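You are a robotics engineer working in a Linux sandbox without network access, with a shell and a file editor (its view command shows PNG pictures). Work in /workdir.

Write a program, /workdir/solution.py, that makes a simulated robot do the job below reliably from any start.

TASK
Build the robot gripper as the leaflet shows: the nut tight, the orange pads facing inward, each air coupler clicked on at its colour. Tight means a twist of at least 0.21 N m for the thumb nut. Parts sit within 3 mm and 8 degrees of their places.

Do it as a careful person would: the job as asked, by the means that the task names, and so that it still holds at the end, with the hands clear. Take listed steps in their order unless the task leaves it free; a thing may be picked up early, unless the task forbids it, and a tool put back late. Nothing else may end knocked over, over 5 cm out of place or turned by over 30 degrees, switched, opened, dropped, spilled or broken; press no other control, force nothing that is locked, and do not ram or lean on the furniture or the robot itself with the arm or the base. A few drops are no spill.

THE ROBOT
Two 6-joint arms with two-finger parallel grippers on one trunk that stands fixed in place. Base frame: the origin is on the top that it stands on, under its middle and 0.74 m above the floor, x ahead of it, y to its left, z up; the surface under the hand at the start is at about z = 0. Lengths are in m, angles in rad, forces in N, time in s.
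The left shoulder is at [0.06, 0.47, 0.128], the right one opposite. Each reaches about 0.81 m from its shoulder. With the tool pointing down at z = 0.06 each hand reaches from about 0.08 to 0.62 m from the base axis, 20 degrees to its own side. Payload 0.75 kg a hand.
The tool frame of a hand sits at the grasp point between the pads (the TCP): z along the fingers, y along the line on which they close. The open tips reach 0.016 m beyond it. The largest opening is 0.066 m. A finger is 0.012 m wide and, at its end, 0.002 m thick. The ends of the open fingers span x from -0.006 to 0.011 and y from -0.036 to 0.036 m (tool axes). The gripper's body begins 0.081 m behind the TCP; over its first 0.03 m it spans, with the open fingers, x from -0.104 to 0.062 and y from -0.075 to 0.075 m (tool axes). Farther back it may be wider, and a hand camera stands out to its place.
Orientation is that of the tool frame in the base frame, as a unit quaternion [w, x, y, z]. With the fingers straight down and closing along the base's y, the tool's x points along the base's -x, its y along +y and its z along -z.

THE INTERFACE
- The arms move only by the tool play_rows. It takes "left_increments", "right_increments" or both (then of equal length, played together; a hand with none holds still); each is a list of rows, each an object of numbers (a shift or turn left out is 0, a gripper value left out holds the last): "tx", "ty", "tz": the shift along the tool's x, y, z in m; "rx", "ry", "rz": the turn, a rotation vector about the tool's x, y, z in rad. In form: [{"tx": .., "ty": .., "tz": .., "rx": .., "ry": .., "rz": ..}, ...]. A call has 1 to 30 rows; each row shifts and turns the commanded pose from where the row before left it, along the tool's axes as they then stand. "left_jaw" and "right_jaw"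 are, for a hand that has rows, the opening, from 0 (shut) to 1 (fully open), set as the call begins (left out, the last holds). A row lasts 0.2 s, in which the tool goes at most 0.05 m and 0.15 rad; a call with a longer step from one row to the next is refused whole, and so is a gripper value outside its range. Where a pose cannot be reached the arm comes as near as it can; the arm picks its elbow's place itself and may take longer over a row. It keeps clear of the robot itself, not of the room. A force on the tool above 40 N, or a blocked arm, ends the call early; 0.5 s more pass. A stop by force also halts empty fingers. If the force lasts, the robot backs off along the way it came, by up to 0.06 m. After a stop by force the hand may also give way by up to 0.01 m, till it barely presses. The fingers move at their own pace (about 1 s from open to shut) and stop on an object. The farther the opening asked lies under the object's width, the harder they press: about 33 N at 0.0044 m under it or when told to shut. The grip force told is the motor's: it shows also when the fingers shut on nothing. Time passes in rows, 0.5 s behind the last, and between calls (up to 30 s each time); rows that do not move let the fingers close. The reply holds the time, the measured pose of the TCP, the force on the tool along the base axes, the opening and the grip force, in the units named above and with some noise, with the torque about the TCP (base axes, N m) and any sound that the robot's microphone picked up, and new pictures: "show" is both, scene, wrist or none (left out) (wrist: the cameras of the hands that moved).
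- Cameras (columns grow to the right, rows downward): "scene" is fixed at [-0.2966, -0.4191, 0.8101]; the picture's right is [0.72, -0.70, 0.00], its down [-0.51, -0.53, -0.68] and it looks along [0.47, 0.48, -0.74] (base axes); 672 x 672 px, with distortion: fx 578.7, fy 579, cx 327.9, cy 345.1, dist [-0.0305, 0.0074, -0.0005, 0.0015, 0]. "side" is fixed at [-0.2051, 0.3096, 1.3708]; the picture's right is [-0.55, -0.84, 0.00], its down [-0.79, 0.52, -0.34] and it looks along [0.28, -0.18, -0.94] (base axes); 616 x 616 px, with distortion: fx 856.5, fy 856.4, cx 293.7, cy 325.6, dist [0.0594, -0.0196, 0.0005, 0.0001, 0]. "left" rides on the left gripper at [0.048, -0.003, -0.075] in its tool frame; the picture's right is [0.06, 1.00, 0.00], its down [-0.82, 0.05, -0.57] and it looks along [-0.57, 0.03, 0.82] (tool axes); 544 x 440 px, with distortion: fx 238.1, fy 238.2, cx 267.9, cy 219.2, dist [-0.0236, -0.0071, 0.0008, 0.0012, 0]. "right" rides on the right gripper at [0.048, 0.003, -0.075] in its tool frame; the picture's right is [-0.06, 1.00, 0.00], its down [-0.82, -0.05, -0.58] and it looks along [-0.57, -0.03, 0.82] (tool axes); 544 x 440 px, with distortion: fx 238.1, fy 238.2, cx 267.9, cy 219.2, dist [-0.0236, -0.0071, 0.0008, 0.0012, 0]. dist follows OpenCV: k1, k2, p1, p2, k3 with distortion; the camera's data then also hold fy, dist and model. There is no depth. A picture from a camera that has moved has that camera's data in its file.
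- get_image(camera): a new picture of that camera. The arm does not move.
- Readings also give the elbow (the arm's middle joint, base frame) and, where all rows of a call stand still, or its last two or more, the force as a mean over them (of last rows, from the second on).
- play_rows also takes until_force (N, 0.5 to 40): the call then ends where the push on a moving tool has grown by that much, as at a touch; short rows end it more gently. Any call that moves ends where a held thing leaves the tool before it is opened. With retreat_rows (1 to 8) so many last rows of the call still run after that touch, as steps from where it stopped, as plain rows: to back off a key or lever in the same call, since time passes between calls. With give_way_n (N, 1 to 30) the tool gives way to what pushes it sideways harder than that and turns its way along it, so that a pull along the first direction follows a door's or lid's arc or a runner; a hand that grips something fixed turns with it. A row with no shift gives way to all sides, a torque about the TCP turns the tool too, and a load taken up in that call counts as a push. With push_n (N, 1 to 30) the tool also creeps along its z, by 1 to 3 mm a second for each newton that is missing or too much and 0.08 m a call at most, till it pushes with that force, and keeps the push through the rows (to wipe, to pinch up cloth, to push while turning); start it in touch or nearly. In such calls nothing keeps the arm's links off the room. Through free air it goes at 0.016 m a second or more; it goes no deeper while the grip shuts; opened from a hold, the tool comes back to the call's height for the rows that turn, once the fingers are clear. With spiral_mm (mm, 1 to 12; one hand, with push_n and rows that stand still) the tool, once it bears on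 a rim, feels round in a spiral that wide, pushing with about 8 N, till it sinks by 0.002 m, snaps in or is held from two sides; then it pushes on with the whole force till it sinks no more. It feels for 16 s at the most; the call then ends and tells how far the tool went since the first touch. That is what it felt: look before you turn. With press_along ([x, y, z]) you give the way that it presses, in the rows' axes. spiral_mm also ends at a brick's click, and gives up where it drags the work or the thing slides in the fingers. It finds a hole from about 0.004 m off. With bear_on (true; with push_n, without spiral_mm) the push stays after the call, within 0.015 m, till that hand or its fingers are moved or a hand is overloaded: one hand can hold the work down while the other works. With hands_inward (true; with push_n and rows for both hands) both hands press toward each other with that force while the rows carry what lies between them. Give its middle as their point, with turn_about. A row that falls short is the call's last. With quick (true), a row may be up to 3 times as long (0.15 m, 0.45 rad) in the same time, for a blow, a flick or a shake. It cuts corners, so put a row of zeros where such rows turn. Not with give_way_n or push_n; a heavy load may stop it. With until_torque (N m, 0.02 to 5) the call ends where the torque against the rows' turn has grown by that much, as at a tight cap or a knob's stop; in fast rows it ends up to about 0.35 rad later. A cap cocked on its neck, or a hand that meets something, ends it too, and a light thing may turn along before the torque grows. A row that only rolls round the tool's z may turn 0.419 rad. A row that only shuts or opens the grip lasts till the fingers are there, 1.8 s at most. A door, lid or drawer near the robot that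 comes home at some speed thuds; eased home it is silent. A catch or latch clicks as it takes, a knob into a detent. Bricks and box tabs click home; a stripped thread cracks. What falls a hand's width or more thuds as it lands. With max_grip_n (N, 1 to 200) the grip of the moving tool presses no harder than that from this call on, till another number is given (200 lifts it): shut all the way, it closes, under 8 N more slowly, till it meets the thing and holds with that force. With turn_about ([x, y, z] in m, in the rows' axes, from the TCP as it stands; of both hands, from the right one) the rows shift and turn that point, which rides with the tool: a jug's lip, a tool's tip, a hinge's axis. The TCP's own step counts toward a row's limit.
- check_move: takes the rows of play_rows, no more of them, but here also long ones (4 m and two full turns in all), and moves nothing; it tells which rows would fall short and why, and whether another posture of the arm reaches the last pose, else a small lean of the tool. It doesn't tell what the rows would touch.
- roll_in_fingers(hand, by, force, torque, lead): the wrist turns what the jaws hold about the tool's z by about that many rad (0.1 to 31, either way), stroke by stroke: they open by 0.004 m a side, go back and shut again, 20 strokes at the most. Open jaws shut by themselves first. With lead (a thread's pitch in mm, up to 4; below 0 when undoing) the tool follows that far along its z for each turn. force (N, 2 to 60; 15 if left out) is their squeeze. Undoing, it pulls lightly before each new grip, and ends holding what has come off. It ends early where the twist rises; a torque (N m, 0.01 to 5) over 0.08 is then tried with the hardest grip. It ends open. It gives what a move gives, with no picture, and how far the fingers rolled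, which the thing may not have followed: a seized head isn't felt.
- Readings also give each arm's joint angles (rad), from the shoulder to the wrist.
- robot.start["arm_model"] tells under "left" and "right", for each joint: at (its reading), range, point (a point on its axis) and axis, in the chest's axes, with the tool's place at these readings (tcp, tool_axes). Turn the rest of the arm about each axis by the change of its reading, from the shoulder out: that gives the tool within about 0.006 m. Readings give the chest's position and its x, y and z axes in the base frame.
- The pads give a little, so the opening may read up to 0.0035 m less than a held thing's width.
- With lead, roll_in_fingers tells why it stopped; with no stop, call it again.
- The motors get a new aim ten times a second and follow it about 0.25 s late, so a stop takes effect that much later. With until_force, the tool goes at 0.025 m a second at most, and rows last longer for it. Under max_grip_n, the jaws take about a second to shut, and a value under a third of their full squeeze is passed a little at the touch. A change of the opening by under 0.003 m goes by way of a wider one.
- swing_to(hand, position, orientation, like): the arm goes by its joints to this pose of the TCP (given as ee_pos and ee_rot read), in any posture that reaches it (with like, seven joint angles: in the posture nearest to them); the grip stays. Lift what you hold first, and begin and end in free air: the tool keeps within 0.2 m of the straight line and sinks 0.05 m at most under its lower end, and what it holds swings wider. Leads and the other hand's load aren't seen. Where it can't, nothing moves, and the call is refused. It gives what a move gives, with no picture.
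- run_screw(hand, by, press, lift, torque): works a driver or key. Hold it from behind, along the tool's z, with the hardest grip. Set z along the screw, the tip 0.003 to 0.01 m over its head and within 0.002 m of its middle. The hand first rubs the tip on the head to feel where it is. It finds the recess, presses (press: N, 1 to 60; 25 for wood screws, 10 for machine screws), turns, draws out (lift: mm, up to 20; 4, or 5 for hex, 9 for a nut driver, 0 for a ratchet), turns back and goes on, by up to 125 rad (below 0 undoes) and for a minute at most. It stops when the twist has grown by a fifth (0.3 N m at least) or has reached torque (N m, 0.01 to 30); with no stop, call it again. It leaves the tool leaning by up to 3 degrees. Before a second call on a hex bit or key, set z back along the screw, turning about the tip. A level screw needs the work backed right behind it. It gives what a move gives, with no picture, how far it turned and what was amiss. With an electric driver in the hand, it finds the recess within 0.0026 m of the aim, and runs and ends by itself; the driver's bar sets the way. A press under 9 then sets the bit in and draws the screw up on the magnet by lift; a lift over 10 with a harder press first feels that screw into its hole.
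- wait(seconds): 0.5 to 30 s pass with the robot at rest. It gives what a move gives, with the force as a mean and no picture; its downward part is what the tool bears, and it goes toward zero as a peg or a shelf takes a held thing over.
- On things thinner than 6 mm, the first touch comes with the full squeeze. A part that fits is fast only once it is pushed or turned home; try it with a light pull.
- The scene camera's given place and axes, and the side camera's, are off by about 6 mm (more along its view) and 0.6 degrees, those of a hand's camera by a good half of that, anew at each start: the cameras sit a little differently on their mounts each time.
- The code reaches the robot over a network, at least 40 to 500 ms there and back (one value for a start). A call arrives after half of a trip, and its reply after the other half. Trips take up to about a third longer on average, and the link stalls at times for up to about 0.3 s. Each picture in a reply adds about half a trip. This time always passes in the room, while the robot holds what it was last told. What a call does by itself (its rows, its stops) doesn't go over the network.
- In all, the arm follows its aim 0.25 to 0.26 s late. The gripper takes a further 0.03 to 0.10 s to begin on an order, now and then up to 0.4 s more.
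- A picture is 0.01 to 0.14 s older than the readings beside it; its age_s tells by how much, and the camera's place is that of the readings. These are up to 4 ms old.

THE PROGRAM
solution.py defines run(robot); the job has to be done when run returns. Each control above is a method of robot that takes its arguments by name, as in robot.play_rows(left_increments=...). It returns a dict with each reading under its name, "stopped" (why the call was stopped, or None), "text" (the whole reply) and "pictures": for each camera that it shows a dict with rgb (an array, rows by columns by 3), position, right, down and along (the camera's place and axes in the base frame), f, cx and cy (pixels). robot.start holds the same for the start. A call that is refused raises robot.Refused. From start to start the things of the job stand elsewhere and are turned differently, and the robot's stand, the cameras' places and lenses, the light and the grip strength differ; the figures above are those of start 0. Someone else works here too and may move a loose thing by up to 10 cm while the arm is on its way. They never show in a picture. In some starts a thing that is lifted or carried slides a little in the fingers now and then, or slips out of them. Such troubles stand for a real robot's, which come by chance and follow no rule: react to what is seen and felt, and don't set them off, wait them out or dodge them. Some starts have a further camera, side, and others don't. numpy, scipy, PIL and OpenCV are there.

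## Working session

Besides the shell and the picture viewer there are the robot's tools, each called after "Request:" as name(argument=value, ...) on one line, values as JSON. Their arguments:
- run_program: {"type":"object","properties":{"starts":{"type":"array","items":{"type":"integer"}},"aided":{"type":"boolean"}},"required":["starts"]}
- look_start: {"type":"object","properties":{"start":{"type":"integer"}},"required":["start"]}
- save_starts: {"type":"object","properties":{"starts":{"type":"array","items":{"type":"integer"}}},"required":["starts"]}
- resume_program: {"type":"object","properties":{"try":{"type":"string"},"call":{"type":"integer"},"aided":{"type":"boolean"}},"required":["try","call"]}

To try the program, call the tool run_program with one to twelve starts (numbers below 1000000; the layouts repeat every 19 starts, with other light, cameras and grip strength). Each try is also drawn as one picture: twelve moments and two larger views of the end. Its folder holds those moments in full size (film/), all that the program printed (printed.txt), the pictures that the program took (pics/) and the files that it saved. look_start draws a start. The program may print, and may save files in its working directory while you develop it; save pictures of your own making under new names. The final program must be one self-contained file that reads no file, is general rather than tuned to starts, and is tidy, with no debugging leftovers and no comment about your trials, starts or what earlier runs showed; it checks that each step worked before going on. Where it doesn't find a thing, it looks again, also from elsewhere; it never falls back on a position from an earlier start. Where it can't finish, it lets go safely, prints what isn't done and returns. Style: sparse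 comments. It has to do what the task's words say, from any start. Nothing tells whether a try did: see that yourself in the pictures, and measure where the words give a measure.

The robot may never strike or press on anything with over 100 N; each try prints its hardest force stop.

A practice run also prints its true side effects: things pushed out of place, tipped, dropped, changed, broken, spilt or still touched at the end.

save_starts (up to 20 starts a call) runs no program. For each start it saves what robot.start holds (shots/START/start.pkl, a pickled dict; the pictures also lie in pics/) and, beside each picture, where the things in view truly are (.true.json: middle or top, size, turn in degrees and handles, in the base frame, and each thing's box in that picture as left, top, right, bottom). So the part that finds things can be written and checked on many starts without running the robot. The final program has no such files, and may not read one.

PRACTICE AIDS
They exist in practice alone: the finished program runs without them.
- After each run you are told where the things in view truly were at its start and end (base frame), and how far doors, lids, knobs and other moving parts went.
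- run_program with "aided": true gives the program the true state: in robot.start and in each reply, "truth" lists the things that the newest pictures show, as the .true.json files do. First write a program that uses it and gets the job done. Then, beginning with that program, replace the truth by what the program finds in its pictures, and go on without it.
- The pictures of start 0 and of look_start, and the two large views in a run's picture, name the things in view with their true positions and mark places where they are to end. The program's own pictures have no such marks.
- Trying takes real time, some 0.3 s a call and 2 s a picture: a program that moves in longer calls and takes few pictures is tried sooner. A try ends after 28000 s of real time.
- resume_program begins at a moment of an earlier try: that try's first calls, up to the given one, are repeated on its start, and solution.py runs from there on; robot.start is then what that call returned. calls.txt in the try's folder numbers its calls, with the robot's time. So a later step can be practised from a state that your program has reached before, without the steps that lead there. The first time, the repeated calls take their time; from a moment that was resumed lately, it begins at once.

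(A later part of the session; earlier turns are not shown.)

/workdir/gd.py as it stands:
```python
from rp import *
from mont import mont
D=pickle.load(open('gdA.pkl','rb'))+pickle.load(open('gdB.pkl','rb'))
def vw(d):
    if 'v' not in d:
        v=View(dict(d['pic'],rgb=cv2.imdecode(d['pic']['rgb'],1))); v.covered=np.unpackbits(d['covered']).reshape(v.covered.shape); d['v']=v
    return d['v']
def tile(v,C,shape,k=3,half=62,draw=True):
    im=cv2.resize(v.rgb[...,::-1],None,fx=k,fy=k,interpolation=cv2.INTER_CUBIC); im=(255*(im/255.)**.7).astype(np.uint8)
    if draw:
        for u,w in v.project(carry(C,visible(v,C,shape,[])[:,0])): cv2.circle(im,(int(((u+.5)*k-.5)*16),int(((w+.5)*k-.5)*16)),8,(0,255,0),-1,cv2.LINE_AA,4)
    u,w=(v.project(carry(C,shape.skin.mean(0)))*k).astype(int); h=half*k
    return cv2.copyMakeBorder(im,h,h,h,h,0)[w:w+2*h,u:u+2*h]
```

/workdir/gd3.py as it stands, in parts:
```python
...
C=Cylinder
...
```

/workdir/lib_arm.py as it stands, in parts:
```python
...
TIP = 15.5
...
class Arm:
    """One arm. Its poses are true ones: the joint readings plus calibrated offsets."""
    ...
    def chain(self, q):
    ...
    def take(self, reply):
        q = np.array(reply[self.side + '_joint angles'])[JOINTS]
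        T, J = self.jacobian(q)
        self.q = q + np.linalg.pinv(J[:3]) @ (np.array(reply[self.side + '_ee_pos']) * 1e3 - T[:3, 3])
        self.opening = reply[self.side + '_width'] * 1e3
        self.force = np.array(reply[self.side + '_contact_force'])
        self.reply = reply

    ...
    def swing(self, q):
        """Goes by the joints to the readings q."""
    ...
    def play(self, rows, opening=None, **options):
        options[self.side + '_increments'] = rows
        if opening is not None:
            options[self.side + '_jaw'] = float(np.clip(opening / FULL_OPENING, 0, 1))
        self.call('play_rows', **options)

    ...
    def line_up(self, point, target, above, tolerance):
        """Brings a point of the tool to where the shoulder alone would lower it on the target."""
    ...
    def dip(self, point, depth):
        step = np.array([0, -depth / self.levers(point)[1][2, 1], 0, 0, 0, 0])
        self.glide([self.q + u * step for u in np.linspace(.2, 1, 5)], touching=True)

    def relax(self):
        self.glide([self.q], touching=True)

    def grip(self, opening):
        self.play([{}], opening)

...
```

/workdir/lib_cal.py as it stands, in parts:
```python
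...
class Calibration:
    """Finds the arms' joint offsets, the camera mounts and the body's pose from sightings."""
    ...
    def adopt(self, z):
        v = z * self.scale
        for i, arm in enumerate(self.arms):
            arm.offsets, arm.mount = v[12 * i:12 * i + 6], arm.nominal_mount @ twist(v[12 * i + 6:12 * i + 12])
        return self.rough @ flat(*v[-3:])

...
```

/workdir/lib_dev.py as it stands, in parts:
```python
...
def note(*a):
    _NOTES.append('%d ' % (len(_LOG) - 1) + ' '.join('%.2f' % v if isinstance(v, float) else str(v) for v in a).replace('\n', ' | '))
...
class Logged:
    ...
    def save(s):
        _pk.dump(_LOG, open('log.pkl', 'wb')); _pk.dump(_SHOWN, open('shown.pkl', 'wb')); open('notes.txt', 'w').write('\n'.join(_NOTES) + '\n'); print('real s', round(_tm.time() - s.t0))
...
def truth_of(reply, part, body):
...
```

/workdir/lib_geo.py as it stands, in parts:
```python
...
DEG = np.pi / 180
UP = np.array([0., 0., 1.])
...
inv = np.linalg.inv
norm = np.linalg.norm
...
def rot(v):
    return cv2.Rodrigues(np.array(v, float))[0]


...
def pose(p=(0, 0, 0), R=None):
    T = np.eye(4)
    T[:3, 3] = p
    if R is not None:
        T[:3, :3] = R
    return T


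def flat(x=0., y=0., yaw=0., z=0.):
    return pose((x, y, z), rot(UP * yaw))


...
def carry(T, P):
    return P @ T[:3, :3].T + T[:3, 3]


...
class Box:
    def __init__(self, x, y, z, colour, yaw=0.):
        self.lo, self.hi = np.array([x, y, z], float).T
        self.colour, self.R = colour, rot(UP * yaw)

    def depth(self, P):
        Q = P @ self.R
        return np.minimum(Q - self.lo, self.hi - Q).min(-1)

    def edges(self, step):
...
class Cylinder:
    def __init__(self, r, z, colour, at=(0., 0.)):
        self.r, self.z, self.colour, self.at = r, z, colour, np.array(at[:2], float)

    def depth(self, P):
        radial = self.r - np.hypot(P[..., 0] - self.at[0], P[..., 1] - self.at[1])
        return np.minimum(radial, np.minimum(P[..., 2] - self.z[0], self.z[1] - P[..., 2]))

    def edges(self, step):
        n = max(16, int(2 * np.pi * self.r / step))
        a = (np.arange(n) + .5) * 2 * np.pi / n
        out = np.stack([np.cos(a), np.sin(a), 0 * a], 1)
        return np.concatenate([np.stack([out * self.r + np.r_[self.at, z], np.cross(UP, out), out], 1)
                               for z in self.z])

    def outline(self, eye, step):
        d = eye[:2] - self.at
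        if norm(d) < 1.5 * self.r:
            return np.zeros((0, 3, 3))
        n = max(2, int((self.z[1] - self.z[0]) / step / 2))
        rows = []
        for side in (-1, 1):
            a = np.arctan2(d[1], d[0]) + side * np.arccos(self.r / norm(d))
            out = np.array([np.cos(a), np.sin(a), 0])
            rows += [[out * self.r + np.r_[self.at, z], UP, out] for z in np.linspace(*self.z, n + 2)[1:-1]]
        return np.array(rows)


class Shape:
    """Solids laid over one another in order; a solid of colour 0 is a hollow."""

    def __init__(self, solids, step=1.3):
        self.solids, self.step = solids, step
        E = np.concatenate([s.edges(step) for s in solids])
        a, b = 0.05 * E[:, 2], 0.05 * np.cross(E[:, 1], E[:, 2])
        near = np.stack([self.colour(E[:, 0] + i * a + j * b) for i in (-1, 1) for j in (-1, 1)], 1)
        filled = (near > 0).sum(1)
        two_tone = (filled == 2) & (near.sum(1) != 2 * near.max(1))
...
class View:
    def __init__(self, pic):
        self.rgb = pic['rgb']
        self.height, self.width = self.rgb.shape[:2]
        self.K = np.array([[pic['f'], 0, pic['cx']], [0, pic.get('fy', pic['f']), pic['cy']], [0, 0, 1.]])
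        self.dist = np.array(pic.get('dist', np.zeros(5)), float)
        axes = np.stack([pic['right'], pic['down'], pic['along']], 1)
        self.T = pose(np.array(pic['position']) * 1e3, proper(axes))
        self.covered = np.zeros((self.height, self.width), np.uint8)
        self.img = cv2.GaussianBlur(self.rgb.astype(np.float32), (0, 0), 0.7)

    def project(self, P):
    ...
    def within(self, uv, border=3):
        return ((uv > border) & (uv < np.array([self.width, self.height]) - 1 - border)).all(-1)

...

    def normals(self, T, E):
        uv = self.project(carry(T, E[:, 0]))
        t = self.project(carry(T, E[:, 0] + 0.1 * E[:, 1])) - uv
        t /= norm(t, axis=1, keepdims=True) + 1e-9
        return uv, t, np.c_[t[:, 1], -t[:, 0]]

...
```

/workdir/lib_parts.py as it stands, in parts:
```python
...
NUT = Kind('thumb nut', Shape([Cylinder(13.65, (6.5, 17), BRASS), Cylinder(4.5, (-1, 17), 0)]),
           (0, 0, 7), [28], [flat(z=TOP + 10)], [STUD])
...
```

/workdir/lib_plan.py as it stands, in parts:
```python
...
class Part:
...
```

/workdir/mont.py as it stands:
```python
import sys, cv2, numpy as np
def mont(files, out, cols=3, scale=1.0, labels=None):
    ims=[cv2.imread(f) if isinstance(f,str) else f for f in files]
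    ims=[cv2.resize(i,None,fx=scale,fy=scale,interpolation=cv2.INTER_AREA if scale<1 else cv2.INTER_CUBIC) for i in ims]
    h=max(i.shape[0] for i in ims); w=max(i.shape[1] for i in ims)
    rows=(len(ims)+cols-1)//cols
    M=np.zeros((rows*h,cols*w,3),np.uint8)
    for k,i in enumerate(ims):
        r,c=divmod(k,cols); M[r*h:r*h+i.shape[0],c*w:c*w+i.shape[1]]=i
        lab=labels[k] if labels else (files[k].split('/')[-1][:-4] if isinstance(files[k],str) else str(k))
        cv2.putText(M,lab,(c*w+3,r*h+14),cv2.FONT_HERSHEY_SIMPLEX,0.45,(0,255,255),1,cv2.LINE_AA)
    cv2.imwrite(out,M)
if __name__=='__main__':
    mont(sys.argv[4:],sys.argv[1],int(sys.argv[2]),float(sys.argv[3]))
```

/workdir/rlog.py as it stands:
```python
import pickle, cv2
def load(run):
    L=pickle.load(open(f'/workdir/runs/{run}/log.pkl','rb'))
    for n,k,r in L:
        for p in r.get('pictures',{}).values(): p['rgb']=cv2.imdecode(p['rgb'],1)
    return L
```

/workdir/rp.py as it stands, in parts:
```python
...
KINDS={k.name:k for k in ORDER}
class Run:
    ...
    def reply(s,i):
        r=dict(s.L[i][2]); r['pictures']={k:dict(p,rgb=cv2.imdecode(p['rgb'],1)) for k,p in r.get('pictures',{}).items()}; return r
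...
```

```bash
cd /workdir && cat > q2.py <<'E'
from rp import *
R=Run('010_start4'); a=R.arms[0]; print(a.limits.round(2).tolist()); T,ax,pt=a.chain(a.q); print(ax[5]@T[:3,2], carry(inv(T),pt[5]))
for t in R.L[0][2]['truth']:
    if t['name'] in KINDS or 'body' in t['name']: print(t['name'],t['size'],[k for k in t if k not in('name','size','centre','yaw','tilt','foot_top_z','box')])
for i in range(264,272): print(i,R.L[i][0],{k:(v if not isinstance(v,list) else len(v)) for k,v in R.L[i][1].items()})
E
python3 q2.py | awk '!s[$0]++'; sed -n 268,274p runs/010_start4/calls.txt | cut -c1-120; grep -h TOPPLED runs/010_start*/notes.txt | cut -c1-220 | awk '{k=$4 $5 $7 $8} !s[k]++' | head
```

```text
[[-3.05, 3.05], [-1.82, 1.22], [0.03, 3.11], [-3.05, 3.05], [-1.83, 2.2], [-3.05, 3.05]]
-0.9999996618989573 [  0.08  -0.06 -95.02]
gripper body [0.124, 0.124, 0.076] []
piston [0.036, 0.036, 0.027] []
bronze ring [0.036, 0.036, 0.013] []
jaw slide [0.036, 0.02, 0.026] []
gripper finger [0.025, 0.02, 0.052] []
round cover [0.056, 0.056, 0.01] []
jaw sensor [0.012, 0.012, 0.042] []
thumb nut [0.028, 0.028, 0.017] []
blue air coupler [0.016, 0.016, 0.027] []
red air coupler [0.016, 0.016, 0.027] []
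264 play_rows {'left_increments': 1, 'left_jaw': 0.6060606060606061}
265 swing_to {'hand': 'left', 'position': 3, 'orientation': 4, 'like': 7}
266 play_rows {'show': 'wrist', 'left_increments': 1}
267 play_rows {'left_increments': 8}
268 play_rows {'left_increments': 2}
269 play_rows {'left_increments': 2}
270 play_rows {'left_increments': 2}
271 roll_in_fingers {'hand': 'left', 'by': 20, 'force': 20, 'torque': 0.32, 'lead': 1.5}
268 418.3 s play_rows
269 419.4 s play_rows
270 420.4 s play_rows
271 499.0 s roll_in_fingers
272 499.8 s play_rows
273 564.4 s roll_in_fingers
274 565.2 s play_rows
475 TOPPLED {'name': 'jaw slide', 'centre': [0.276, 0.007, 0.054], 'size': [0.036, 0.02, 0.026], 'yaw': 132.0, 'tilt': 43, 'foot_top_z': [0.037, 0.07]}
475 TOPPLED {'name': 'round cover', 'centre': [0.297, -0.023, 0.06], 'size': [0.056, 0.056, 0.01], 'yaw': -150.0, 'tilt': 10, 'foot_top_z': [0.048, 0.072]}
489 TOPPLED {'name': 'thumb nut', 'centre': [0.283, 0.39, 0.014], 'size': [0.028, 0.028, 0.017], 'yaw': -162.0, 'tilt': 90, 'foot_top_z': [-0.004, 0.032]}
170 TOPPLED {'name': 'bronze ring', 'centre': [0.268, 0.505, 0.258], 'size': [0.036, 0.036, 0.013], 'yaw': -43.0, 'tilt': 14, 'foot_top_z': [0.245, 0.27]}
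170 TOPPLED {'name': 'bronze ring', 'centre': [0.267, 0.505, 0.258], 'size': [0.036, 0.036, 0.013], 'yaw': -43.0, 'tilt': 14, 'foot_top_z': [0.245, 0.27]}
606 TOPPLED {'name': 'gripper finger', 'centre': [0.207, -0.126, 0.065], 'size': [0.025, 0.02, 0.052], 'yaw': -143.0, 'tilt': 13, 'foot_top_z': [0.037, 0.094]}
387 TOPPLED {'name': 'gripper finger', 'centre': [0.256, -0.044, 0.011], 'size': [0.025, 0.02, 0.052], 'yaw': 99.0, 'tilt': 82, 'foot_top_z': [-0.005, 0.027]}
378 TOPPLED {'name': 'thumb nut', 'centre': [0.297, 0.079, 0.009], 'size': [0.028, 0.028, 0.017], 'yaw': 44.0, 'tilt': 180, 'foot_top_z': [0.0, 0.017]}
```

```bash
cd /workdir && cat > x_nut.py <<'E'
def run(robot):
    L=_pk.load(open('/workdir/runs/010_start4/log.pkl','rb'))
    S=dict(L[0][2]); S['pictures']={k:dict(p,rgb=cv2.imdecode(p['rgb'],1)) for k,p in S['pictures'].items()}
    now=robot.start
    robot=Logged(robot); robot.start=S
    try:
        arms=[Arm(robot,h) for h in ('left','right')]
        z=np.array(eval([n for n in open('/workdir/runs/010_start4/notes.txt') if ' CAL ' in n][0].split(' CAL ')[1]))
        Calibration(arms,np.eye(4)).adopt(z)
        arm=arms[0]; arm.take(now); arm.aim=arm.q.copy()
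        nut=Part(NUT,None); pad=UP*(TIP-4); target=carry(arm.tool,pad)
        def roll(angle,pace,**o):
            n=int(abs(angle)/pace)+1
            arm.play([{'rz':angle/n}]*n,**o); arm.aim[5]-=angle
        def st(tag):
            r=arm.reply
            note(tag,'q6 %.3f lag %.3f'%(arm.q[5],arm.q[5]-arm.aim[5]),'tq',r['left_torque'],carry(arm.tool,pad)-target,arm.force,arm.opening,r['left_grip_force'],r['stopped'],r.get('heard'),truth_of(r,nut,None))
        arm.relax()
        for k in range(10):
            arm.grip(36)
            if not arm.synced: arm.swing(arm.q)
            roll(arm.q[5]-2.85,.41)
            arm.line_up(pad,target,0,.4); arm.relax(); st('ready')
            arm.grip(0); st('grip')
            arm.dip(pad,2)
            roll(5.7,.2,until_torque=.12,show='wrist'); st('rolled')
            target[2]-=(2.85-arm.q[5])*1.5/2/np.pi
            if arm.reply['stopped']:
                arm.aim[5]=arm.q[5]
                for j in range(14):
                    roll(.04,.02,show='wrist' if j%2 else 'none'); st('  step')
                break
    except Exception:
        note(_tb.format_exc()); print(_tb.format_exc()[-600:])
    robot.save()
E
python3 mk.py lib_geo.py lib_parts.py lib_arm.py lib_cal.py lib_see.py lib_plan.py lib_job.py lib_dev.py x_nut.py; tail -5 solution.py; cat mk.py
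```

```text
                break
    except Exception:
        note(_tb.format_exc()); print(_tb.format_exc()[-600:])
    robot.save()

import sys,re
out=''
for f in sys.argv[1:]:
    out+=re.sub(r'(?m)^from (vis0|kin0|lib\w*) import \*\n','',open(f).read())+'\n'
open('solution.py','w').write(out)
```

Request:
resume_program(try="010_start4", call=270, aided=true)

```text
start 4: the program ran to its end; ended at 580 s after 93 calls; force stops 0; side effects: gr nut is still touched; picture: runs/011_start4/film.png
truly, at the start (base frame, m): gripper body middle [0.16, 0.063, 0.038], turned -72.0 degrees; piston middle [0.308, 0.213, 0.014], turned 109.0 degrees; bronze ring middle [0.071, -0.129, 0.007], turned 23.0 degrees; jaw slide middle [0.306, 0.037, 0.013], turned -159.0 degrees; gripper finger middle [0.301, -0.033, 0.026], turned 99.0 degrees; jaw slide middle [0.311, 0.087, 0.013], turned -16.0 degrees; gripper finger middle [0.344, -0.028, 0.026], turned 175.0 degrees; jaw slide middle [0.216, 0.248, 0.013], turned -161.0 degrees; gripper finger middle [0.269, -0.118, 0.026], turned 90.0 degrees; round cover middle [0.275, 0.381, 0.005], turned -57.0 degrees; jaw sensor middle [0.335, -0.116, 0.021], turned 134.0 degrees; thumb nut middle [0.218, 0.189, 0.009], turned -82.0 degrees; blue air coupler middle [0.263, -0.195, 0.014], turned -1.0 degrees; red air coupler middle [0.167, -0.228, 0.014], turned 130.0 degrees; gripper leaflet middle [0.479, -0.048, 0.133], turned -91.0 degrees
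truly, at the end (base frame, m): gripper body middle [0.16, 0.06, 0.038], turned -72.0 degrees; piston middle [0.16, 0.06, 0.036], turned 179.0 degrees; bronze ring middle [0.16, 0.06, 0.043], turned 16.0 degrees; jaw slide middle [0.152, 0.025, 0.051], turned -102.0 degrees; gripper finger middle [0.301, -0.033, 0.026], turned 99.0 degrees; jaw slide middle [0.134, 0.084, 0.051], turned 138.0 degrees; gripper finger middle [0.344, -0.028, 0.026], turned 175.0 degrees; jaw slide middle [0.195, 0.071, 0.051], turned 18.0 degrees; gripper finger middle [0.269, -0.118, 0.026], turned 90.0 degrees; round cover middle [0.159, 0.061, 0.055], turned -39.0 degrees; jaw sensor middle [0.335, -0.116, 0.021], turned 134.0 degrees; thumb nut middle [0.16, 0.06, 0.068], turned 175.0 degrees; blue air coupler middle [0.263, -0.195, 0.014], turned -1.0 degrees; red air coupler middle [0.167, -0.228, 0.014], turned 130.0 degrees; gripper leaflet middle [0.479, -0.048, 0.133], turned -91.0 degrees; parts bin middle [0.585, -0.47, 0.063], turned -90.0 degrees
real s 384
```

```bash
cd /workdir && cut -c1-250 runs/011_start4/notes.txt | grep -v lined | sed 's/T(r [0-9.]* a [0-9]* //'
```

```text
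8 ready q6 2.838 lag 0.000 tq [0.01, 0.04, 0.02] [ 0.58 -1.57  0.56] [ 1.4 -0.8 -0.4] 35.90 0.10 None None foot 67 yaw 359 tilt 0) B[ 160.   61. -161.]
9 grip q6 2.838 lag 0.000 tq [0.01, -0.03, -0.04] [-0.25 -1.27  0.55] [ 0.1 -1.7  0.3] 26.60 31.30 None None foot 67 yaw 359 tilt 0) B[ 160.   61. -161.]
11 rolled q6 -2.855 lag 0.007 tq [-0.08, 0.14, 0.03] [ 0.95 -1.65 -0.85] [1.  0.9 1.7] 26.60 30.50 None None foot 66 yaw 32 tilt 0) B[ 160.   61. -162.]
15 ready q6 2.843 lag 0.000 tq [0.01, 0.01, 0.0] [ 0.35 -0.79 -0.5 ] [ 0.  -1.  -0.2] 35.50 0.00 None None foot 66 yaw 32 tilt 0) B[ 160.   61. -162.]
16 grip q6 2.843 lag -0.000 tq [0.0, -0.04, 0.02] [ 0.13 -0.69 -0.51] [0.9 0.2 0.3] 27.00 30.80 None None foot 66 yaw 32 tilt 0) B[ 160.   61. -162.]
18 rolled q6 -2.841 lag 0.016 tq [-0.08, 0.22, 0.05] [ 0.13 -0.64 -2.02] [0.  3.9 2.1] 27.00 30.50 None None foot 65 yaw 66 tilt 0) B[ 160.   61. -162.]
23 ready q6 2.841 lag 0.000 tq [0.02, 0.04, -0.02] [ 0.47 -0.34  0.38] [ 0.6 -0.5  0.3] 35.90 0.00 None None foot 65 yaw 66 tilt 0) B[ 160.   61. -162.]
24 grip q6 2.841 lag 0.000 tq [-0.02, -0.02, 0.01] [ 0.16 -0.24  0.37] [-0.1 -0.7  0.4] 27.00 31.00 None None foot 65 yaw 66 tilt 0) B[ 160.   61. -162.]
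26 rolled q6 -2.850 lag 0.009 tq [-0.03, 0.23, 0.03] [-0.1  -0.39 -1.25] [-0.1  1.8  1.5] 27.00 31.40 None None foot 64 yaw 100 tilt 0) B[ 160.   61. -162.]
34 ready q6 2.836 lag -0.002 tq [-0.05, -0.02, -0.01] [0.31 0.25 1.  ] [ 0.6  0.  -0.8] 35.90 0.00 None None foot 64 yaw 100 tilt 0) B[ 160.   61. -162.]
35 grip q6 2.836 lag -0.002 tq [0.05, 0.05, -0.01] [ 0.21 -0.28  1.01] [ 0.  -0.2 -0.4] 27.00 31.00 None None foot 64 yaw 100 tilt 0) B[ 160.   61. -162.]
37 rolled q6 -2.855 lag 0.009 tq [-0.19, 0.09, 0.02] [ 0.2  -0.53 -0.41] [-0.2  1.   0.3] 27.00 30.90 None None foot 63 yaw 135 tilt 0) B[ 160.   61. -162.]
47 ready q6 2.841 lag 0.000 tq [-0.04, -0.02, 0.0] [-0.11 -0.   -0.83] [-0.4  0.9 -1.5] 35.90 0.10 None None foot 63 yaw 134 tilt 0) B[ 160.   61. -162.]
48 grip q6 2.841 lag 0.000 tq [0.0, 0.07, -0.01] [ 0.21 -0.   -0.72] [-0.7  0.3  0.2] 26.60 30.90 None None foot 63 yaw 134 tilt 0) B[ 160.   61. -162.]
50 rolled q6 -2.845 lag 0.014 tq [0.05, 0.06, 0.06] [ 0.09 -0.43 -2.05] [-0.9  2.3  2.6] 26.30 30.90 None None foot 62 yaw 172 tilt 0) B[ 160.   61. -162.]
63 ready q6 2.826 lag 0.000 tq [0.0, -0.05, 0.04] [-0.07 -1.51  1.03] [-0.6 -0.3 -0.5] 36.30 0.10 None None foot 62 yaw 172 tilt 0) B[ 160.   61. -162.]
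64 grip q6 2.826 lag 0.000 tq [-0.07, -0.07, 0.0] [-0.08 -0.98  1.03] [-0.9  0.5 -0.5] 26.30 30.90 None None foot 62 yaw 172 tilt 0) B[ 160.   61. -162.]
66 rolled q6 -2.868 lag 0.006 tq [-0.04, 0.16, 0.02] [ 0.28 -1.01 -0.81] [-0.2  2.3  1.9] 26.30 31.30 None None foot 61 yaw 205 tilt 0) B[ 160.   60. -162.]
76 ready q6 2.840 lag 0.000 tq [0.03, -0.02, 0.02] [-0.28 -1.08  1.07] [ 0.  -2.2 -0.3] 36.30 0.00 None None foot 61 yaw 205 tilt 0) B[ 160.   60. -162.]
77 grip q6 2.840 lag -0.000 tq [-0.02, -0.01, 0.02] [ 0.13 -0.88  1.17] [ 0.7 -0.9 -0.9] 26.30 30.70 None None foot 61 yaw 205 tilt 0) B[ 160.   61. -162.]
79 rolled q6 -0.902 lag 1.958 tq [0.04, 0.04, -0.23] [ 0.15 -0.38 -0.27] [0.4 0.  1. ] 26.30 30.40 stopped in row 20 (left hand): the torque grew by the amount asked; the commanded pose is now the measured one None foot 60 yaw 348 tilt 
80   step q6 -0.916 lag 0.026 tq [0.09, 0.03, 0.24] [ 0.13 -0.38  0.62] [-0.2 -0.6  1.5] 26.30 30.80 None None foot 60 yaw 347 tilt 0) B[ 160.   60. -162.]
81   step q6 -0.951 lag 0.031 tq [0.02, 0.18, 0.28] [ 0.13 -0.37  0.61] [-0.5 -0.2 -0.3] 26.30 31.20 None None foot 60 yaw 346 tilt 0) B[ 160.   60. -162.]
82   step q6 -0.988 lag 0.034 tq [0.02, 0.17, 0.32] [ 0.33 -0.16  0.61] [0.  0.4 0.1] 26.30 31.20 None None foot 60 yaw 344 tilt 0) B[ 160.   60. -162.]
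83   step q6 -1.025 lag 0.037 tq [0.11, 0.19, 0.36] [ 0.33 -0.16  0.61] [-1.2 -1.   0.8] 26.30 30.70 None None foot 60 yaw 343 tilt 0) B[ 160.   60. -162.]
84   step q6 -1.063 lag 0.039 tq [0.07, 0.21, 0.37] [ 0.43 -0.05  0.61] [-0.8 -1.   0.3] 26.30 30.40 None None foot 60 yaw 341 tilt 0) B[ 160.   60. -162.]
85   step q6 -1.100 lag 0.042 tq [0.08, 0.24, 0.43] [0.64 0.16 0.61] [-1.2  0.2  0.7] 26.30 31.60 None None foot 60 yaw 340 tilt 0) B[ 160.   60. -162.]
86   step q6 -1.141 lag 0.041 tq [0.12, 0.24, 0.41] [ 0.82 -0.05  0.1 ] [-0.1  0.4  0.2] 26.60 30.90 None None foot 60 yaw 339 tilt 0) B[ 160.   60. -162.]
87   step q6 -1.182 lag 0.040 tq [0.12, 0.23, 0.4] [1.23 0.16 0.1 ] [-1.3  0.5  1.8] 26.60 31.10 None None foot 60 yaw 339 tilt 0) B[ 160.   60. -162.]
88   step q6 -1.230 lag 0.032 tq [0.1, 0.08, 0.34] [1.34 0.47 0.31] [ 0.7  2.4 -0.5] 26.60 30.90 None None foot 60 yaw 338 tilt 0) B[ 160.   60. -162.]
89   step q6 -1.271 lag 0.031 tq [0.14, 0.11, 0.3] [1.74 0.57 0.31] [1.6 0.  0.8] 26.60 31.40 None None foot 60 yaw 338 tilt 0) B[ 160.   60. -162.]
90   step q6 -1.314 lag 0.028 tq [0.17, 0.06, 0.14] [2.66 0.57 0.41] [ 1.5 -1.   0.5] 26.60 31.50 None None foot 60 yaw 337 tilt 0) B[ 160.   60. -162.]
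91   step q6 -1.358 lag 0.024 tq [0.2, 0.12, 0.08] [3.07 0.58 0.21] [ 1.8 -0.6  0.2] 26.60 31.10 None None foot 60 yaw 337 tilt 0) B[ 160.   60. -162.]
92   step q6 -1.396 lag 0.026 tq [0.21, 0.07, 0.11] [3.67 0.77 0.21] [ 2.3 -2.3 -0.5] 26.30 30.80 None None foot 60 yaw 337 tilt 0) B[ 160.   60. -162.]
93   step q6 -1.431 lag 0.031 tq [0.05, 0.12, 0.15] [4.19 0.88 0.22] [ 0.8  0.7 -0.6] 26.30 31.30 None None foot 60 yaw 337 tilt 0) B[ 160.   60. -162.]
```

```bash
cd /workdir && mkdir -p old/v2 && cp lib_*.py old/v2/ && cat gd3.py | head -60; cat t2.py | head -30; cat sv.py | head -30
```

```text
from gd import *
class Fast(Shape):
    def __init__(self, solids, step=1.3):
        self.solids, self.step = solids, step
        E = np.concatenate([s.edges(step) for s in solids])
        a, b = 0.05 * E[:, 2], 0.05 * np.cross(E[:, 1], E[:, 2])
        near = np.stack([self.colour(E[:, 0] + i * a + j * b) for i in (-1, 1) for j in (-1, 1)], 1)
        filled = (near > 0).sum(1); E = E[(filled == 1) | (filled == 2) & (near.sum(1) != 2 * near.max(1))]
        self.corners = E[np.unique(E[:, :2].reshape(-1, 6).round(2), axis=0, return_index=True)[1]]
        self.radius = norm(E[:, 0, :2], axis=1).max(); self.height = E[:, 0, 2].max()
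C=Cylinder
M={'piston':(dict(r=17.45,z0=4.7,z1=8.3,z2=12.5,rb=8.45,rh=4.6,H=27),lambda r,z0,z1,z2,rb,rh,H:Fast([C(r,(z0,z2),STEEL),C(r,(z0,z1),BLACK),C(rb,(z2-.5,H),STEEL),C(rh,(-1,H),0)])),
'bronze':(dict(r=17.1,z0=0,rh=10.6,H=13),lambda r,z0,rh,H:Fast([C(r,(z0,H),BRONZE),C(rh,(-9,H),0)])),
'slide':(dict(a=17.5,b=9.45,z0=0,z1=12.1,p=7.3,c=5.25,H=26),lambda a,b,z0,z1,p,c,H:Fast([Box((-a,a),(-b,b),(z0,z1),STEEL),Box((p-c,p+c),(-c,c),(11,H),STEEL)])),
'cover':(dict(r=27.8,z0=0,rh=5,H=10),lambda r,z0,rh,H:Fast([C(r,(z0,H),BLUE),C(rh,(-9,H),0)])),
'nut':(dict(r=13.65,z0=6.5,rh=4.5,H=17),lambda r,z0,rh,H:Fast([C(r,(z0,H),BRASS),C(rh,(-9,H),0)])),
'finger':(dict(a=9.75,b=9.65,z0=0,z1=22.2,x0=-9.2,x1=1.7,x2=-14.8,z2=34.4,H=52.5),lambda a,b,z0,z1,x0,x1,x2,z2,H:Fast([Box((-a,a),(-b,b),(z0,z1),BLACK),Box((x0,x1),(-b,b),(z1-.2,H),BLACK),Box((x2,x0),(-b,b),(z2,H),ORANGE)])),
'coupler':(dict(r=7.4,z0=0,r2=8.05,z1=15.8,rh=3,H=27),lambda r,z0,r2,z1,rh,H:Fast([C(r,(z0,z1+1),STEEL),C(r2,(z1,H),RED),C(rh,(15,H),0)],1.)),
'sensor':(dict(r=5.7,z0=0,r2=5.95,z1=30.3,H=42),lambda r,z0,r2,z1,H:Fast([C(r,(z0,z1+.7),STEEL),C(r2,(z1,H),YELLOW)],1.))}
for name in sys.argv[1:]:
    p,make=M[name]; ds=[d for d in D if name in d['kind']]; ds=ds[::max(1,len(ds)//36)|1]
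    def ev(p,reaches=(2.5,2),keep=False):
        sh=make(**p); S=[]
        for d in ds:
            x,_,s=fit(vw(d),lambda x:d['C']@twist(x),sh,d.get('x',np.zeros(6)),prior(3,3,.05,.002,.002,.05),reaches); S.append(s)
            if keep: d['x']=x
        return np.mean(S)
    best=first=ev(p,MEDIUM,True)
    for step in (.6,.3,.15):
        best=ev(p,FINE,True)
        for k in p:
            st=step*(2 if k[0] in 'zH' else 1)
            for sg in (1,-1):
                moved=False
                for _ in range(3):
                    q=dict(p,**{k:round(p[k]+sg*st,2)}); s=ev(q)
                    if s<=best+.001: break
                    p,best,moved=q,s,True
                if moved: break
    print(name,len(ds),'%.3f -> %.3f'%(first,best),p,flush=True)
import sys,pickle,time
exec(open('solution.py').read())
for i in map(int,sys.argv[1:]):
    S=pickle.load(open(f'shots/{i}/start.pkl','rb'))
    import json
    th={}
    for c in ('scene','side'):
        for t in json.load(open(f'shots/{i}/pics/000_{c}.true.json'))['things']: th[(t['name'],tuple(t.get('centre',())))]=t
    S['truth']=list(th.values())
    class R: start=S
    job=Job(R); aided_survey(job); scene=job.scene; out=[]; t0=time.process_time()
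    nv=[len(job.body_views(a)) for a in job.arms]
    for kind in ORDER:
        taken = [p.seat[:2, 3] for p in scene.parts if p.kind is kind and p.seat is not None]
        seats = [scene.body @ S for S in kind.seats if all(norm(S[:2, 3] - t) > 10 for t in taken)]
        ps=[p for p in scene.parts if p.kind is kind and p.seat is None]
        if not ps: out.append('missing'); continue
        part=ps[0]; plan = plan_move(job.arms, scene, part, seats)
        out.append('%s%.1f%s'%(plan.arm.side[0],plan.cost,'' if abs(plan.hold[2,2])>.999 else '/%d'%round(np.arccos(abs(plan.hold[2,2]))/DEG)) if plan else 'NONE(%s %d,%d)'%(kind.name,*part.T[:2,3]))
        part.seat=inv(scene.body)@(plan.seat if plan else seats[0])
    print(i,scene.body[:2,3],nv,' '.join(out),'%.0fs'%(time.process_time()-t0))
"""sv.py run [-f] [-n] idx...: pictures of these calls with the fits drawn"""
import sys,pickle
from dev import *
run=sys.argv[1]; full='-f' in sys.argv; nod='-n' in sys.argv
L=pickle.load(open(f'runs/{run}/log.pkl','rb')); SH=pickle.load(open(f'runs/{run}/shown.pkl','rb')); ims=[]; lab=[]
for a in sys.argv[2:]:
    if a[0]=='-': continue
    i=int(a)
    while not L[i][2].get('pictures'): i-=1
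    for cam,p in L[i][2]['pictures'].items():
        k=1 if full else 2
        im=cv2.resize(cv2.imdecode(p['rgb'],1)[...,::-1],None,fx=k,fy=k,interpolation=cv2.INTER_CUBIC); im=(255*(im/255.)**.7).astype(np.uint8)
        for n,(j,uv) in enumerate([s for s in SH if s[0]==i] if not nod else []): dots(im,uv,k,[(0,255,0),(255,0,255),(0,255,255),(255,255,0)][n%4],10)
        ims.append(im if full else im[130:500,330:740]); lab.append(str(i))
mont(ims,'v/a.png',3 if full else 4,1,lab)
```

```bash
cd /workdir && grep -l "TOPPLED.*thumb nut" runs/010_start*/notes.txt; cat > q3.py <<'E'
from rp import *
from dev import mont
import glob
ims=[];lab=[]
for run in [r.split('/')[1] for r in sorted(glob.glob('runs/010_start*/notes.txt')) if 'TOPPLED' in open(r).read()]:
    R=Run(run); C=[]
    for i,(n,k,r) in enumerate(R.L):
        for cam,p in r.get('pictures',{}).items():
            for t in r.get('truth') or []:
                if t['name'] in KINDS and t.get('tilt',0)>60 and t['centre'][2]<.03:
                    v=View(dict(p,rgb=np.zeros((440,544,3),np.uint8))) if cam in('left','right') else None
                    if v is None: continue
                    c=carry(inv(v.T),np.array(t['centre'])*1e3); uv=v.project(c)
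                    if c[2]>0 and v.within(uv,25): C.append((norm(c),i,cam,uv,t['name'],t['tilt']))
    for d,i,cam,uv,nm,tl in sorted(C,key=lambda c:c[0])[:3]:
        im=cv2.imdecode(R.L[i][2]['pictures'][cam]['rgb'],1)[...,::-1]
        ims.append(cv2.resize(cv2.getRectSubPix(np.ascontiguousarray(im),(100,100),tuple(map(float,uv))),None,fx=3,fy=3,interpolation=cv2.INTER_CUBIC)); lab.append('%s %d %d t%d'%(run[9:],i,d,tl))
print(lab); mont(ims,'v/a.png',4,1,lab)
E
python3 q3.py
```

```text
runs/010_start1/notes.txt
runs/010_start7/notes.txt
['1 640 202 t82', '1 639 210 t82', '1 654 210 t82', '4 440 196 t82', '4 436 197 t82', '4 435 209 t82', '7 512 208 t180', '7 521 215 t180', '7 556 216 t180']
```

View /workdir/v/a.png

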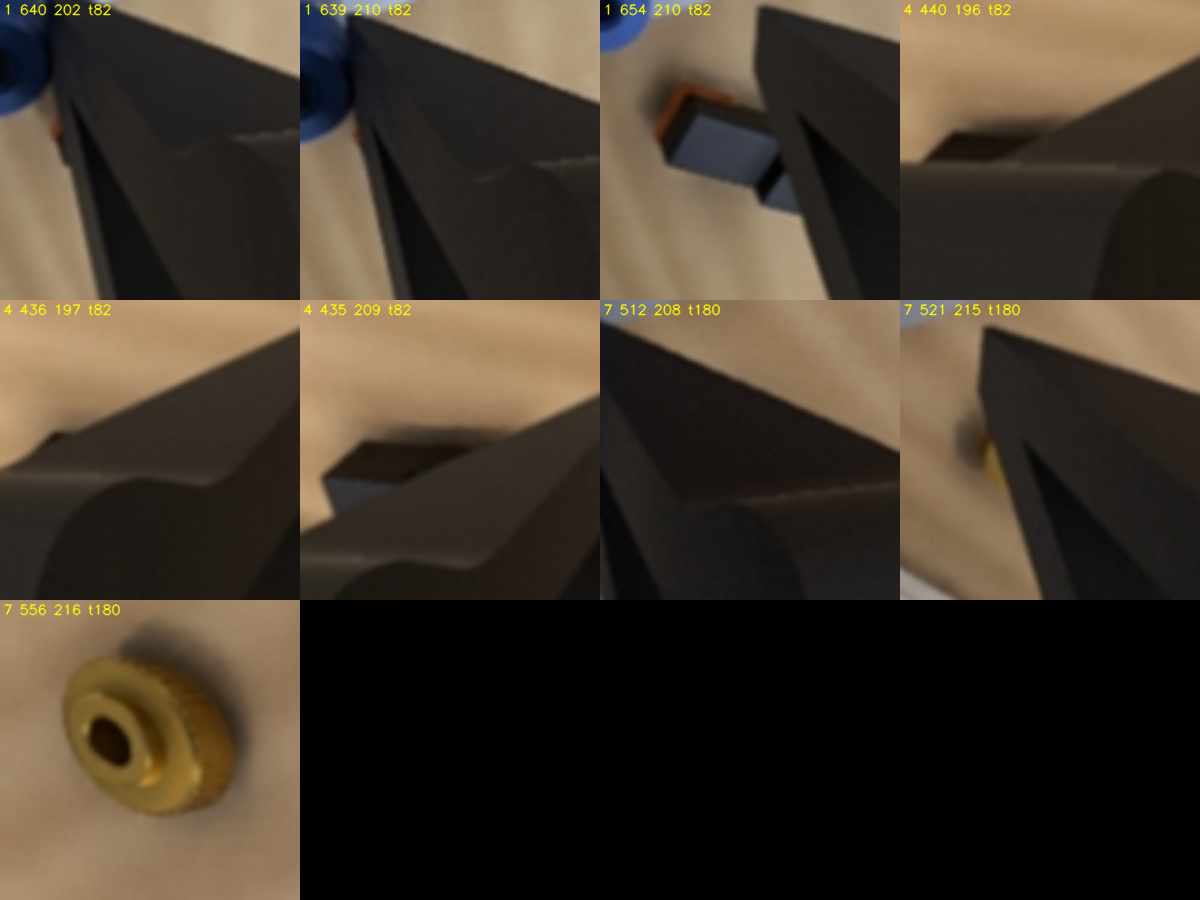

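```bash
cd /workdir && python3 - <<'E'
import re
def sub(f,a,b,n=1):
    s=open(f).read(); assert a in s,(f,a); open(f,'w').write(s.replace(a,b) if n==0 else s.replace(a,b,n))
g='lib_geo.py'
sub(g,"""        self.colour, self.R = colour, rot(UP * yaw)

    def depth(self, P):
        Q = P @ self.R
        return np.minimum(Q - self.lo, self.hi - Q).min(-1)
""","""        self.colour, self.R = colour, rot(UP * yaw)

    def depth(self, P):
        Q = P @ self.R
        return np.minimum(Q - self.lo, self.hi + UP * (0 if self.colour else 20) - Q).min(-1)
""")
sub(g,"""    def __init__(self, r, z, colour, at=(0., 0.)):
        self.r, self.z, self.colour, self.at = r, z, colour, np.array(at[:2], float)

    def depth(self, P):
        radial = self.r - np.hypot(P[..., 0] - self.at[0], P[..., 1] - self.at[1])
        return np.minimum(radial, np.minimum(P[..., 2] - self.z[0], self.z[1] - P[..., 2]))
""","""    def __init__(self, r, z, colour, at=(0., 0.), taper=0.):
        self.r, self.z, self.colour, self.at, self.taper = r, z, colour, np.array(at[:2], float), taper

    def radius(self, z):
        return self.r - self.taper * (z - self.z[0]) / (self.z[1] - self.z[0])

    def depth(self, P):
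        z, top = P[..., 2], self.z[1] + (0 if self.colour else 20)
        radial = self.radius(z) - np.hypot(P[..., 0] - self.at[0], P[..., 1] - self.at[1])
        return np.minimum(radial, np.minimum(z - self.z[0], top - z))
""")
sub(g,"np.stack([out * self.r + np.r_[self.at, z], np.cross(UP, out), out], 1)","np.stack([out * self.radius(z) + np.r_[self.at, z], np.cross(UP, out), out], 1)")
sub(g,"[[out * self.r + np.r_[self.at, z], UP, out] for z","[[out * self.radius(z) + np.r_[self.at, z], UP, out] for z")
sub(g,"a solid of colour 0 is a hollow.","one of colour 0 is a hollow, open at the top.")
sub(g,"""    def normals(self, T, E):""","""    def cover(self, P):
        \"\"\"Masks out what points, given in the camera's frame, hide.\"\"\"
        mask = np.zeros_like(self.covered)
        cv2.fillConvexPoly(mask, cv2.convexHull(self.project(P).round().astype(np.int32)), 1)
        self.covered |= cv2.dilate(mask, np.ones((5, 5), np.uint8))

    def normals(self, T, E):""")
sub(g,"        self.rgb = pic['rgb']\n        self.height, self.width = self.rgb.shape[:2]","        self.height, self.width = pic['rgb'].shape[:2]")
sub(g,"self.rgb.astype","pic['rgb'].astype")
E
cat > lib_parts.py <<'E'
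from lib_geo import *
WOOD, STEEL, BRASS, BRONZE, BLUE, RED, ORANGE, YELLOW, BLACK, SHEEN, MIRROR = range(11)
TOP = 50.
STUD = 75.5
PORT = 47.1
POST = 7.3
PITCH = 1.25


def around(radius, degrees, z=0.):
    return flat(yaw=degrees * DEG) @ flat(radius, z=z)


def body_shape():
    solids = [Cylinder(62, (5, TOP), STEEL)]
    solids += [Box((0, 55), (-10.4, 10.4), (TOP - 12, TOP), 0, a * DEG) for a in (60, 180, 300)]
    solids += [Cylinder(18.3, (TOP - 28, TOP), 0), Cylinder(6.1, (TOP - 20, TOP), 0, (PORT, 0)),
               Cylinder(3.8, (TOP - 28, STUD), STEEL)]
    for angle, colour in ((120, RED), (240, BLUE)):
        at = around(PORT, angle)[:2, 3]
        solids += [Cylinder(12.4, (TOP - 1, TOP), colour, at), Cylinder(3.8, (TOP - .5, TOP + 10.7), BRASS, at)]
    return Shape(solids, 2.2)


def coupler_shape(colour):
    return Shape([Cylinder(7.55, (.9, 17), STEEL), Cylinder(8.05, (15.8, 27), colour), Cylinder(3, (15, 27), 0)], 1.)


class Kind:
    """A sort of part. Its frame has z up from its foot and, if it has sides, x outward once fitted.

    waist: where the pads take it; widths: its width there, closing along its y and its x;
    seats: its places in the body's frame; gate: the height of its foot at which it must be in line;
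    falls: the turns (degrees about its x and y) in which it may lie when toppled;
    short: how far above its seat it is let go.
    """

    def __init__(self, name, shape, waist, widths, seats, gate, falls, short=0.):
        self.name, self.shape, self.waist, self.widths = name, shape, np.array(waist, float), widths
        self.seats, self.gate, self.short, self.round = seats, gate, short, len(widths) == 1
        self.tints = [BLACK, ORANGE] if ORANGE in shape.tints else [shape.tints[shape.skin[:, 2].argmax()]]
        marked = shape.skin[np.isin(shape.tints, self.tints)]
        self.mark, self.middle = marked.mean(0), shape.skin.mean(0)
        self.area = np.sort(np.ptp(marked, axis=0))[1:].prod() * 0.8
        self.span = norm(shape.skin - self.mark, axis=1).max()
        self.falls = [self.lying(rot(np.r_[turn, 0] * DEG)) for turn in falls]

    def lying(self, R):
        """Its pose on the table when turned by R, with its middle over the origin."""
        low = (self.shape.corners[:, 0] @ R[2]).min() if R[2, 2] < .99 else 0
        return pose(-np.r_[(R @ self.middle)[:2], low], R)


BODY = body_shape()
PISTON = Kind('piston', Shape([Cylinder(17.45, (0, 12.5), STEEL), Cylinder(17.45, (4.7, 8), BLACK),
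                               Cylinder(8.45, (12, 26.4), STEEL), Cylinder(5.1, (-1, 26.4), 0)]),
              (0, 0, 24), [17.6], [flat(z=TOP - 28)], STUD, [(0, 90), (0, 122), (0, 180)])
RING = Kind('bronze ring', Shape([Cylinder(18.2, (0, 13), BRONZE, taper=1.4), Cylinder(10.6, (-1, 13), 0)]),
            (0, 0, 11.5), [35.6], [flat(z=TOP - 13.7)], TOP, [(0, 90)], short=7.)
SLIDE = Kind('jaw slide', Shape([Box((-17.5, 17.5), (-9.45, 9.45), (0, 12.1), STEEL),
                                 Box((POST - 5.25, POST + 5.25), (-5.2, 5.2), (11, 25.7), STEEL)]),
             (POST, 0, 19.5), [11, 11], [around(36.5, a, TOP - 12) for a in (60, 180, 300)], TOP,
             [(90, 0), (-90, 0), (0, 90), (0, -90), (0, -145)])
COVER = Kind('round cover', Shape([Cylinder(27.8, (1.5, 9.7), BLUE), Cylinder(5.15, (-1, 9.7), 0)]),
             (0, 0, 7.5), [56], [flat(z=TOP)], STUD, [])
NUT = Kind('thumb nut', Shape([Cylinder(7.5, (0, 7), BRASS), Cylinder(14.5, (5.5, 17), BRASS, taper=1.15),
                               Cylinder(4.95, (-1, 17), 0)]),
           (0, 0, 11.5), [28], [flat(z=TOP + 10)], STUD, [(0, 90), (0, 180)], short=7.5)
FINGER = Kind('gripper finger', Shape([Box((-9.75, 9.75), (-9.8, 9.8), (0, 21.6), BLACK),
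                                       Box((-9.2, 1.4), (-9.8, 9.8), (21, 52.5), BLACK),
                                       Box((-14.8, -9.2), (-9.8, 9.8), (34.4, 52.5), ORANGE)]),
              (-5, 0, 41.5), [20, 17], [around(36.5 + POST, a, TOP) for a in (60, 180, 300)], TOP + 14,
              [(90, 0), (-90, 0), (0, -82), (0, 90), (0, 105), (0, 180)])
RED_COUPLER, BLUE_COUPLER = (
    Kind(name + ' air coupler', coupler_shape(colour), (0, 0, 20.5), [16], [around(PORT, angle, TOP)], TOP + 10.7,
         [(0, 90), (0, 180)]) for name, colour, angle in (('red', RED, 120), ('blue', BLUE, 240)))
SENSOR = Kind('jaw sensor', Shape([Cylinder(5.7, (1, 31), STEEL), Cylinder(5.95, (30.3, 42), YELLOW)], 1.),
              (0, 0, 33.5), [12], [around(PORT, 0, TOP - 20)], TOP, [(0, 90), (0, 180)])
ORDER = [PISTON, RING, SLIDE, SLIDE, SLIDE, COVER, NUT, FINGER, FINGER, FINGER, RED_COUPLER, BLUE_COUPLER, SENSOR]


class Part:
    def __init__(self, kind, T, score=0.):
        self.kind, self.T, self.score = kind, T, score
        self.middle, self.upright = carry(T, kind.middle), T[2, 2] > .95
E
cat > q4.py <<'E'
from lib_parts import *
from scipy.spatial import ConvexHull
for k in dict.fromkeys(ORDER):
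    sh=k.shape; r=np.arange(-30,30,.7); P=np.stack(np.meshgrid(r,r,np.arange(0,55,.7)),-1).reshape(-1,3); c=P[sh.depth(P)>0].mean(0)
    F=ConvexHull(sh.corners[:,0]).equations; out=set()
    for f in F:
        foot=c-f[:3]*(f[:3]@c+f[3])
        if (F[:,:3]@foot+F[:,3]).max()<.03:
            up=-f[:3]; out.add(int(round(np.degrees(np.arccos(np.clip(up[2],-1,1))))) if k.round else (int(round(np.degrees(np.arcsin(np.clip(up[1],-1,1))))),int(round(np.degrees(np.arctan2(-up[0],up[2]))))))
    print(k.name,c.round(1),sorted(out),len(sh.corners),k.area.round(),k.span.round())
E
python3 q4.py; head -20 gd.py
```

```text
piston [-0.  -0.   8.4] [0, 90, 123, 180] 400 879.0 20.0
bronze ring [0.  0.  6.4] [0, 96, 180] 225 986.0 19.0
jaw slide [0.9 0.1 8.3] [(-90, 0), (-27, -150), (-24, 117), (0, -145), (0, -90), (0, 0), (0, 90), (0, 110), (24, 117), (27, -150), (90, 0)] 272 692.0 22.0
round cover [0.  0.  5.6] [0, 90, 180] 292 2385.0 28.0
thumb nut [ 0.   0.  10.4] [0, 38, 96, 180] 199 596.0 15.0
gripper finger [-3.1 -0.3 24.7] [(-90, 0), (0, -82), (0, 0), (0, 105), (0, 180), (90, -180)] 406 967.0 30.0
red air coupler [ 0.   0.  13.9] [0, 88, 180] 165 180.0 22.0
blue air coupler [ 0.   0.  13.9] [0, 88, 180] 165 180.0 22.0
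jaw sensor [-0.  -0.  21.8] [0, 89, 90, 180] 109 88.0 36.0
from rp import *
from mont import mont
D=pickle.load(open('gdA.pkl','rb'))+pickle.load(open('gdB.pkl','rb'))
def vw(d):
    if 'v' not in d:
        v=View(dict(d['pic'],rgb=cv2.imdecode(d['pic']['rgb'],1))); v.covered=np.unpackbits(d['covered']).reshape(v.covered.shape); d['v']=v
    return d['v']
def tile(v,C,shape,k=3,half=62,draw=True):
    im=cv2.resize(v.rgb[...,::-1],None,fx=k,fy=k,interpolation=cv2.INTER_CUBIC); im=(255*(im/255.)**.7).astype(np.uint8)
    if draw:
        for u,w in v.project(carry(C,visible(v,C,shape,[])[:,0])): cv2.circle(im,(int(((u+.5)*k-.5)*16),int(((w+.5)*k-.5)*16)),8,(0,255,0),-1,cv2.LINE_AA,4)
    u,w=(v.project(carry(C,shape.skin.mean(0)))*k).astype(int); h=half*k
    return cv2.copyMakeBorder(im,h,h,h,h,0)[w:w+2*h,u:u+2*h]
```

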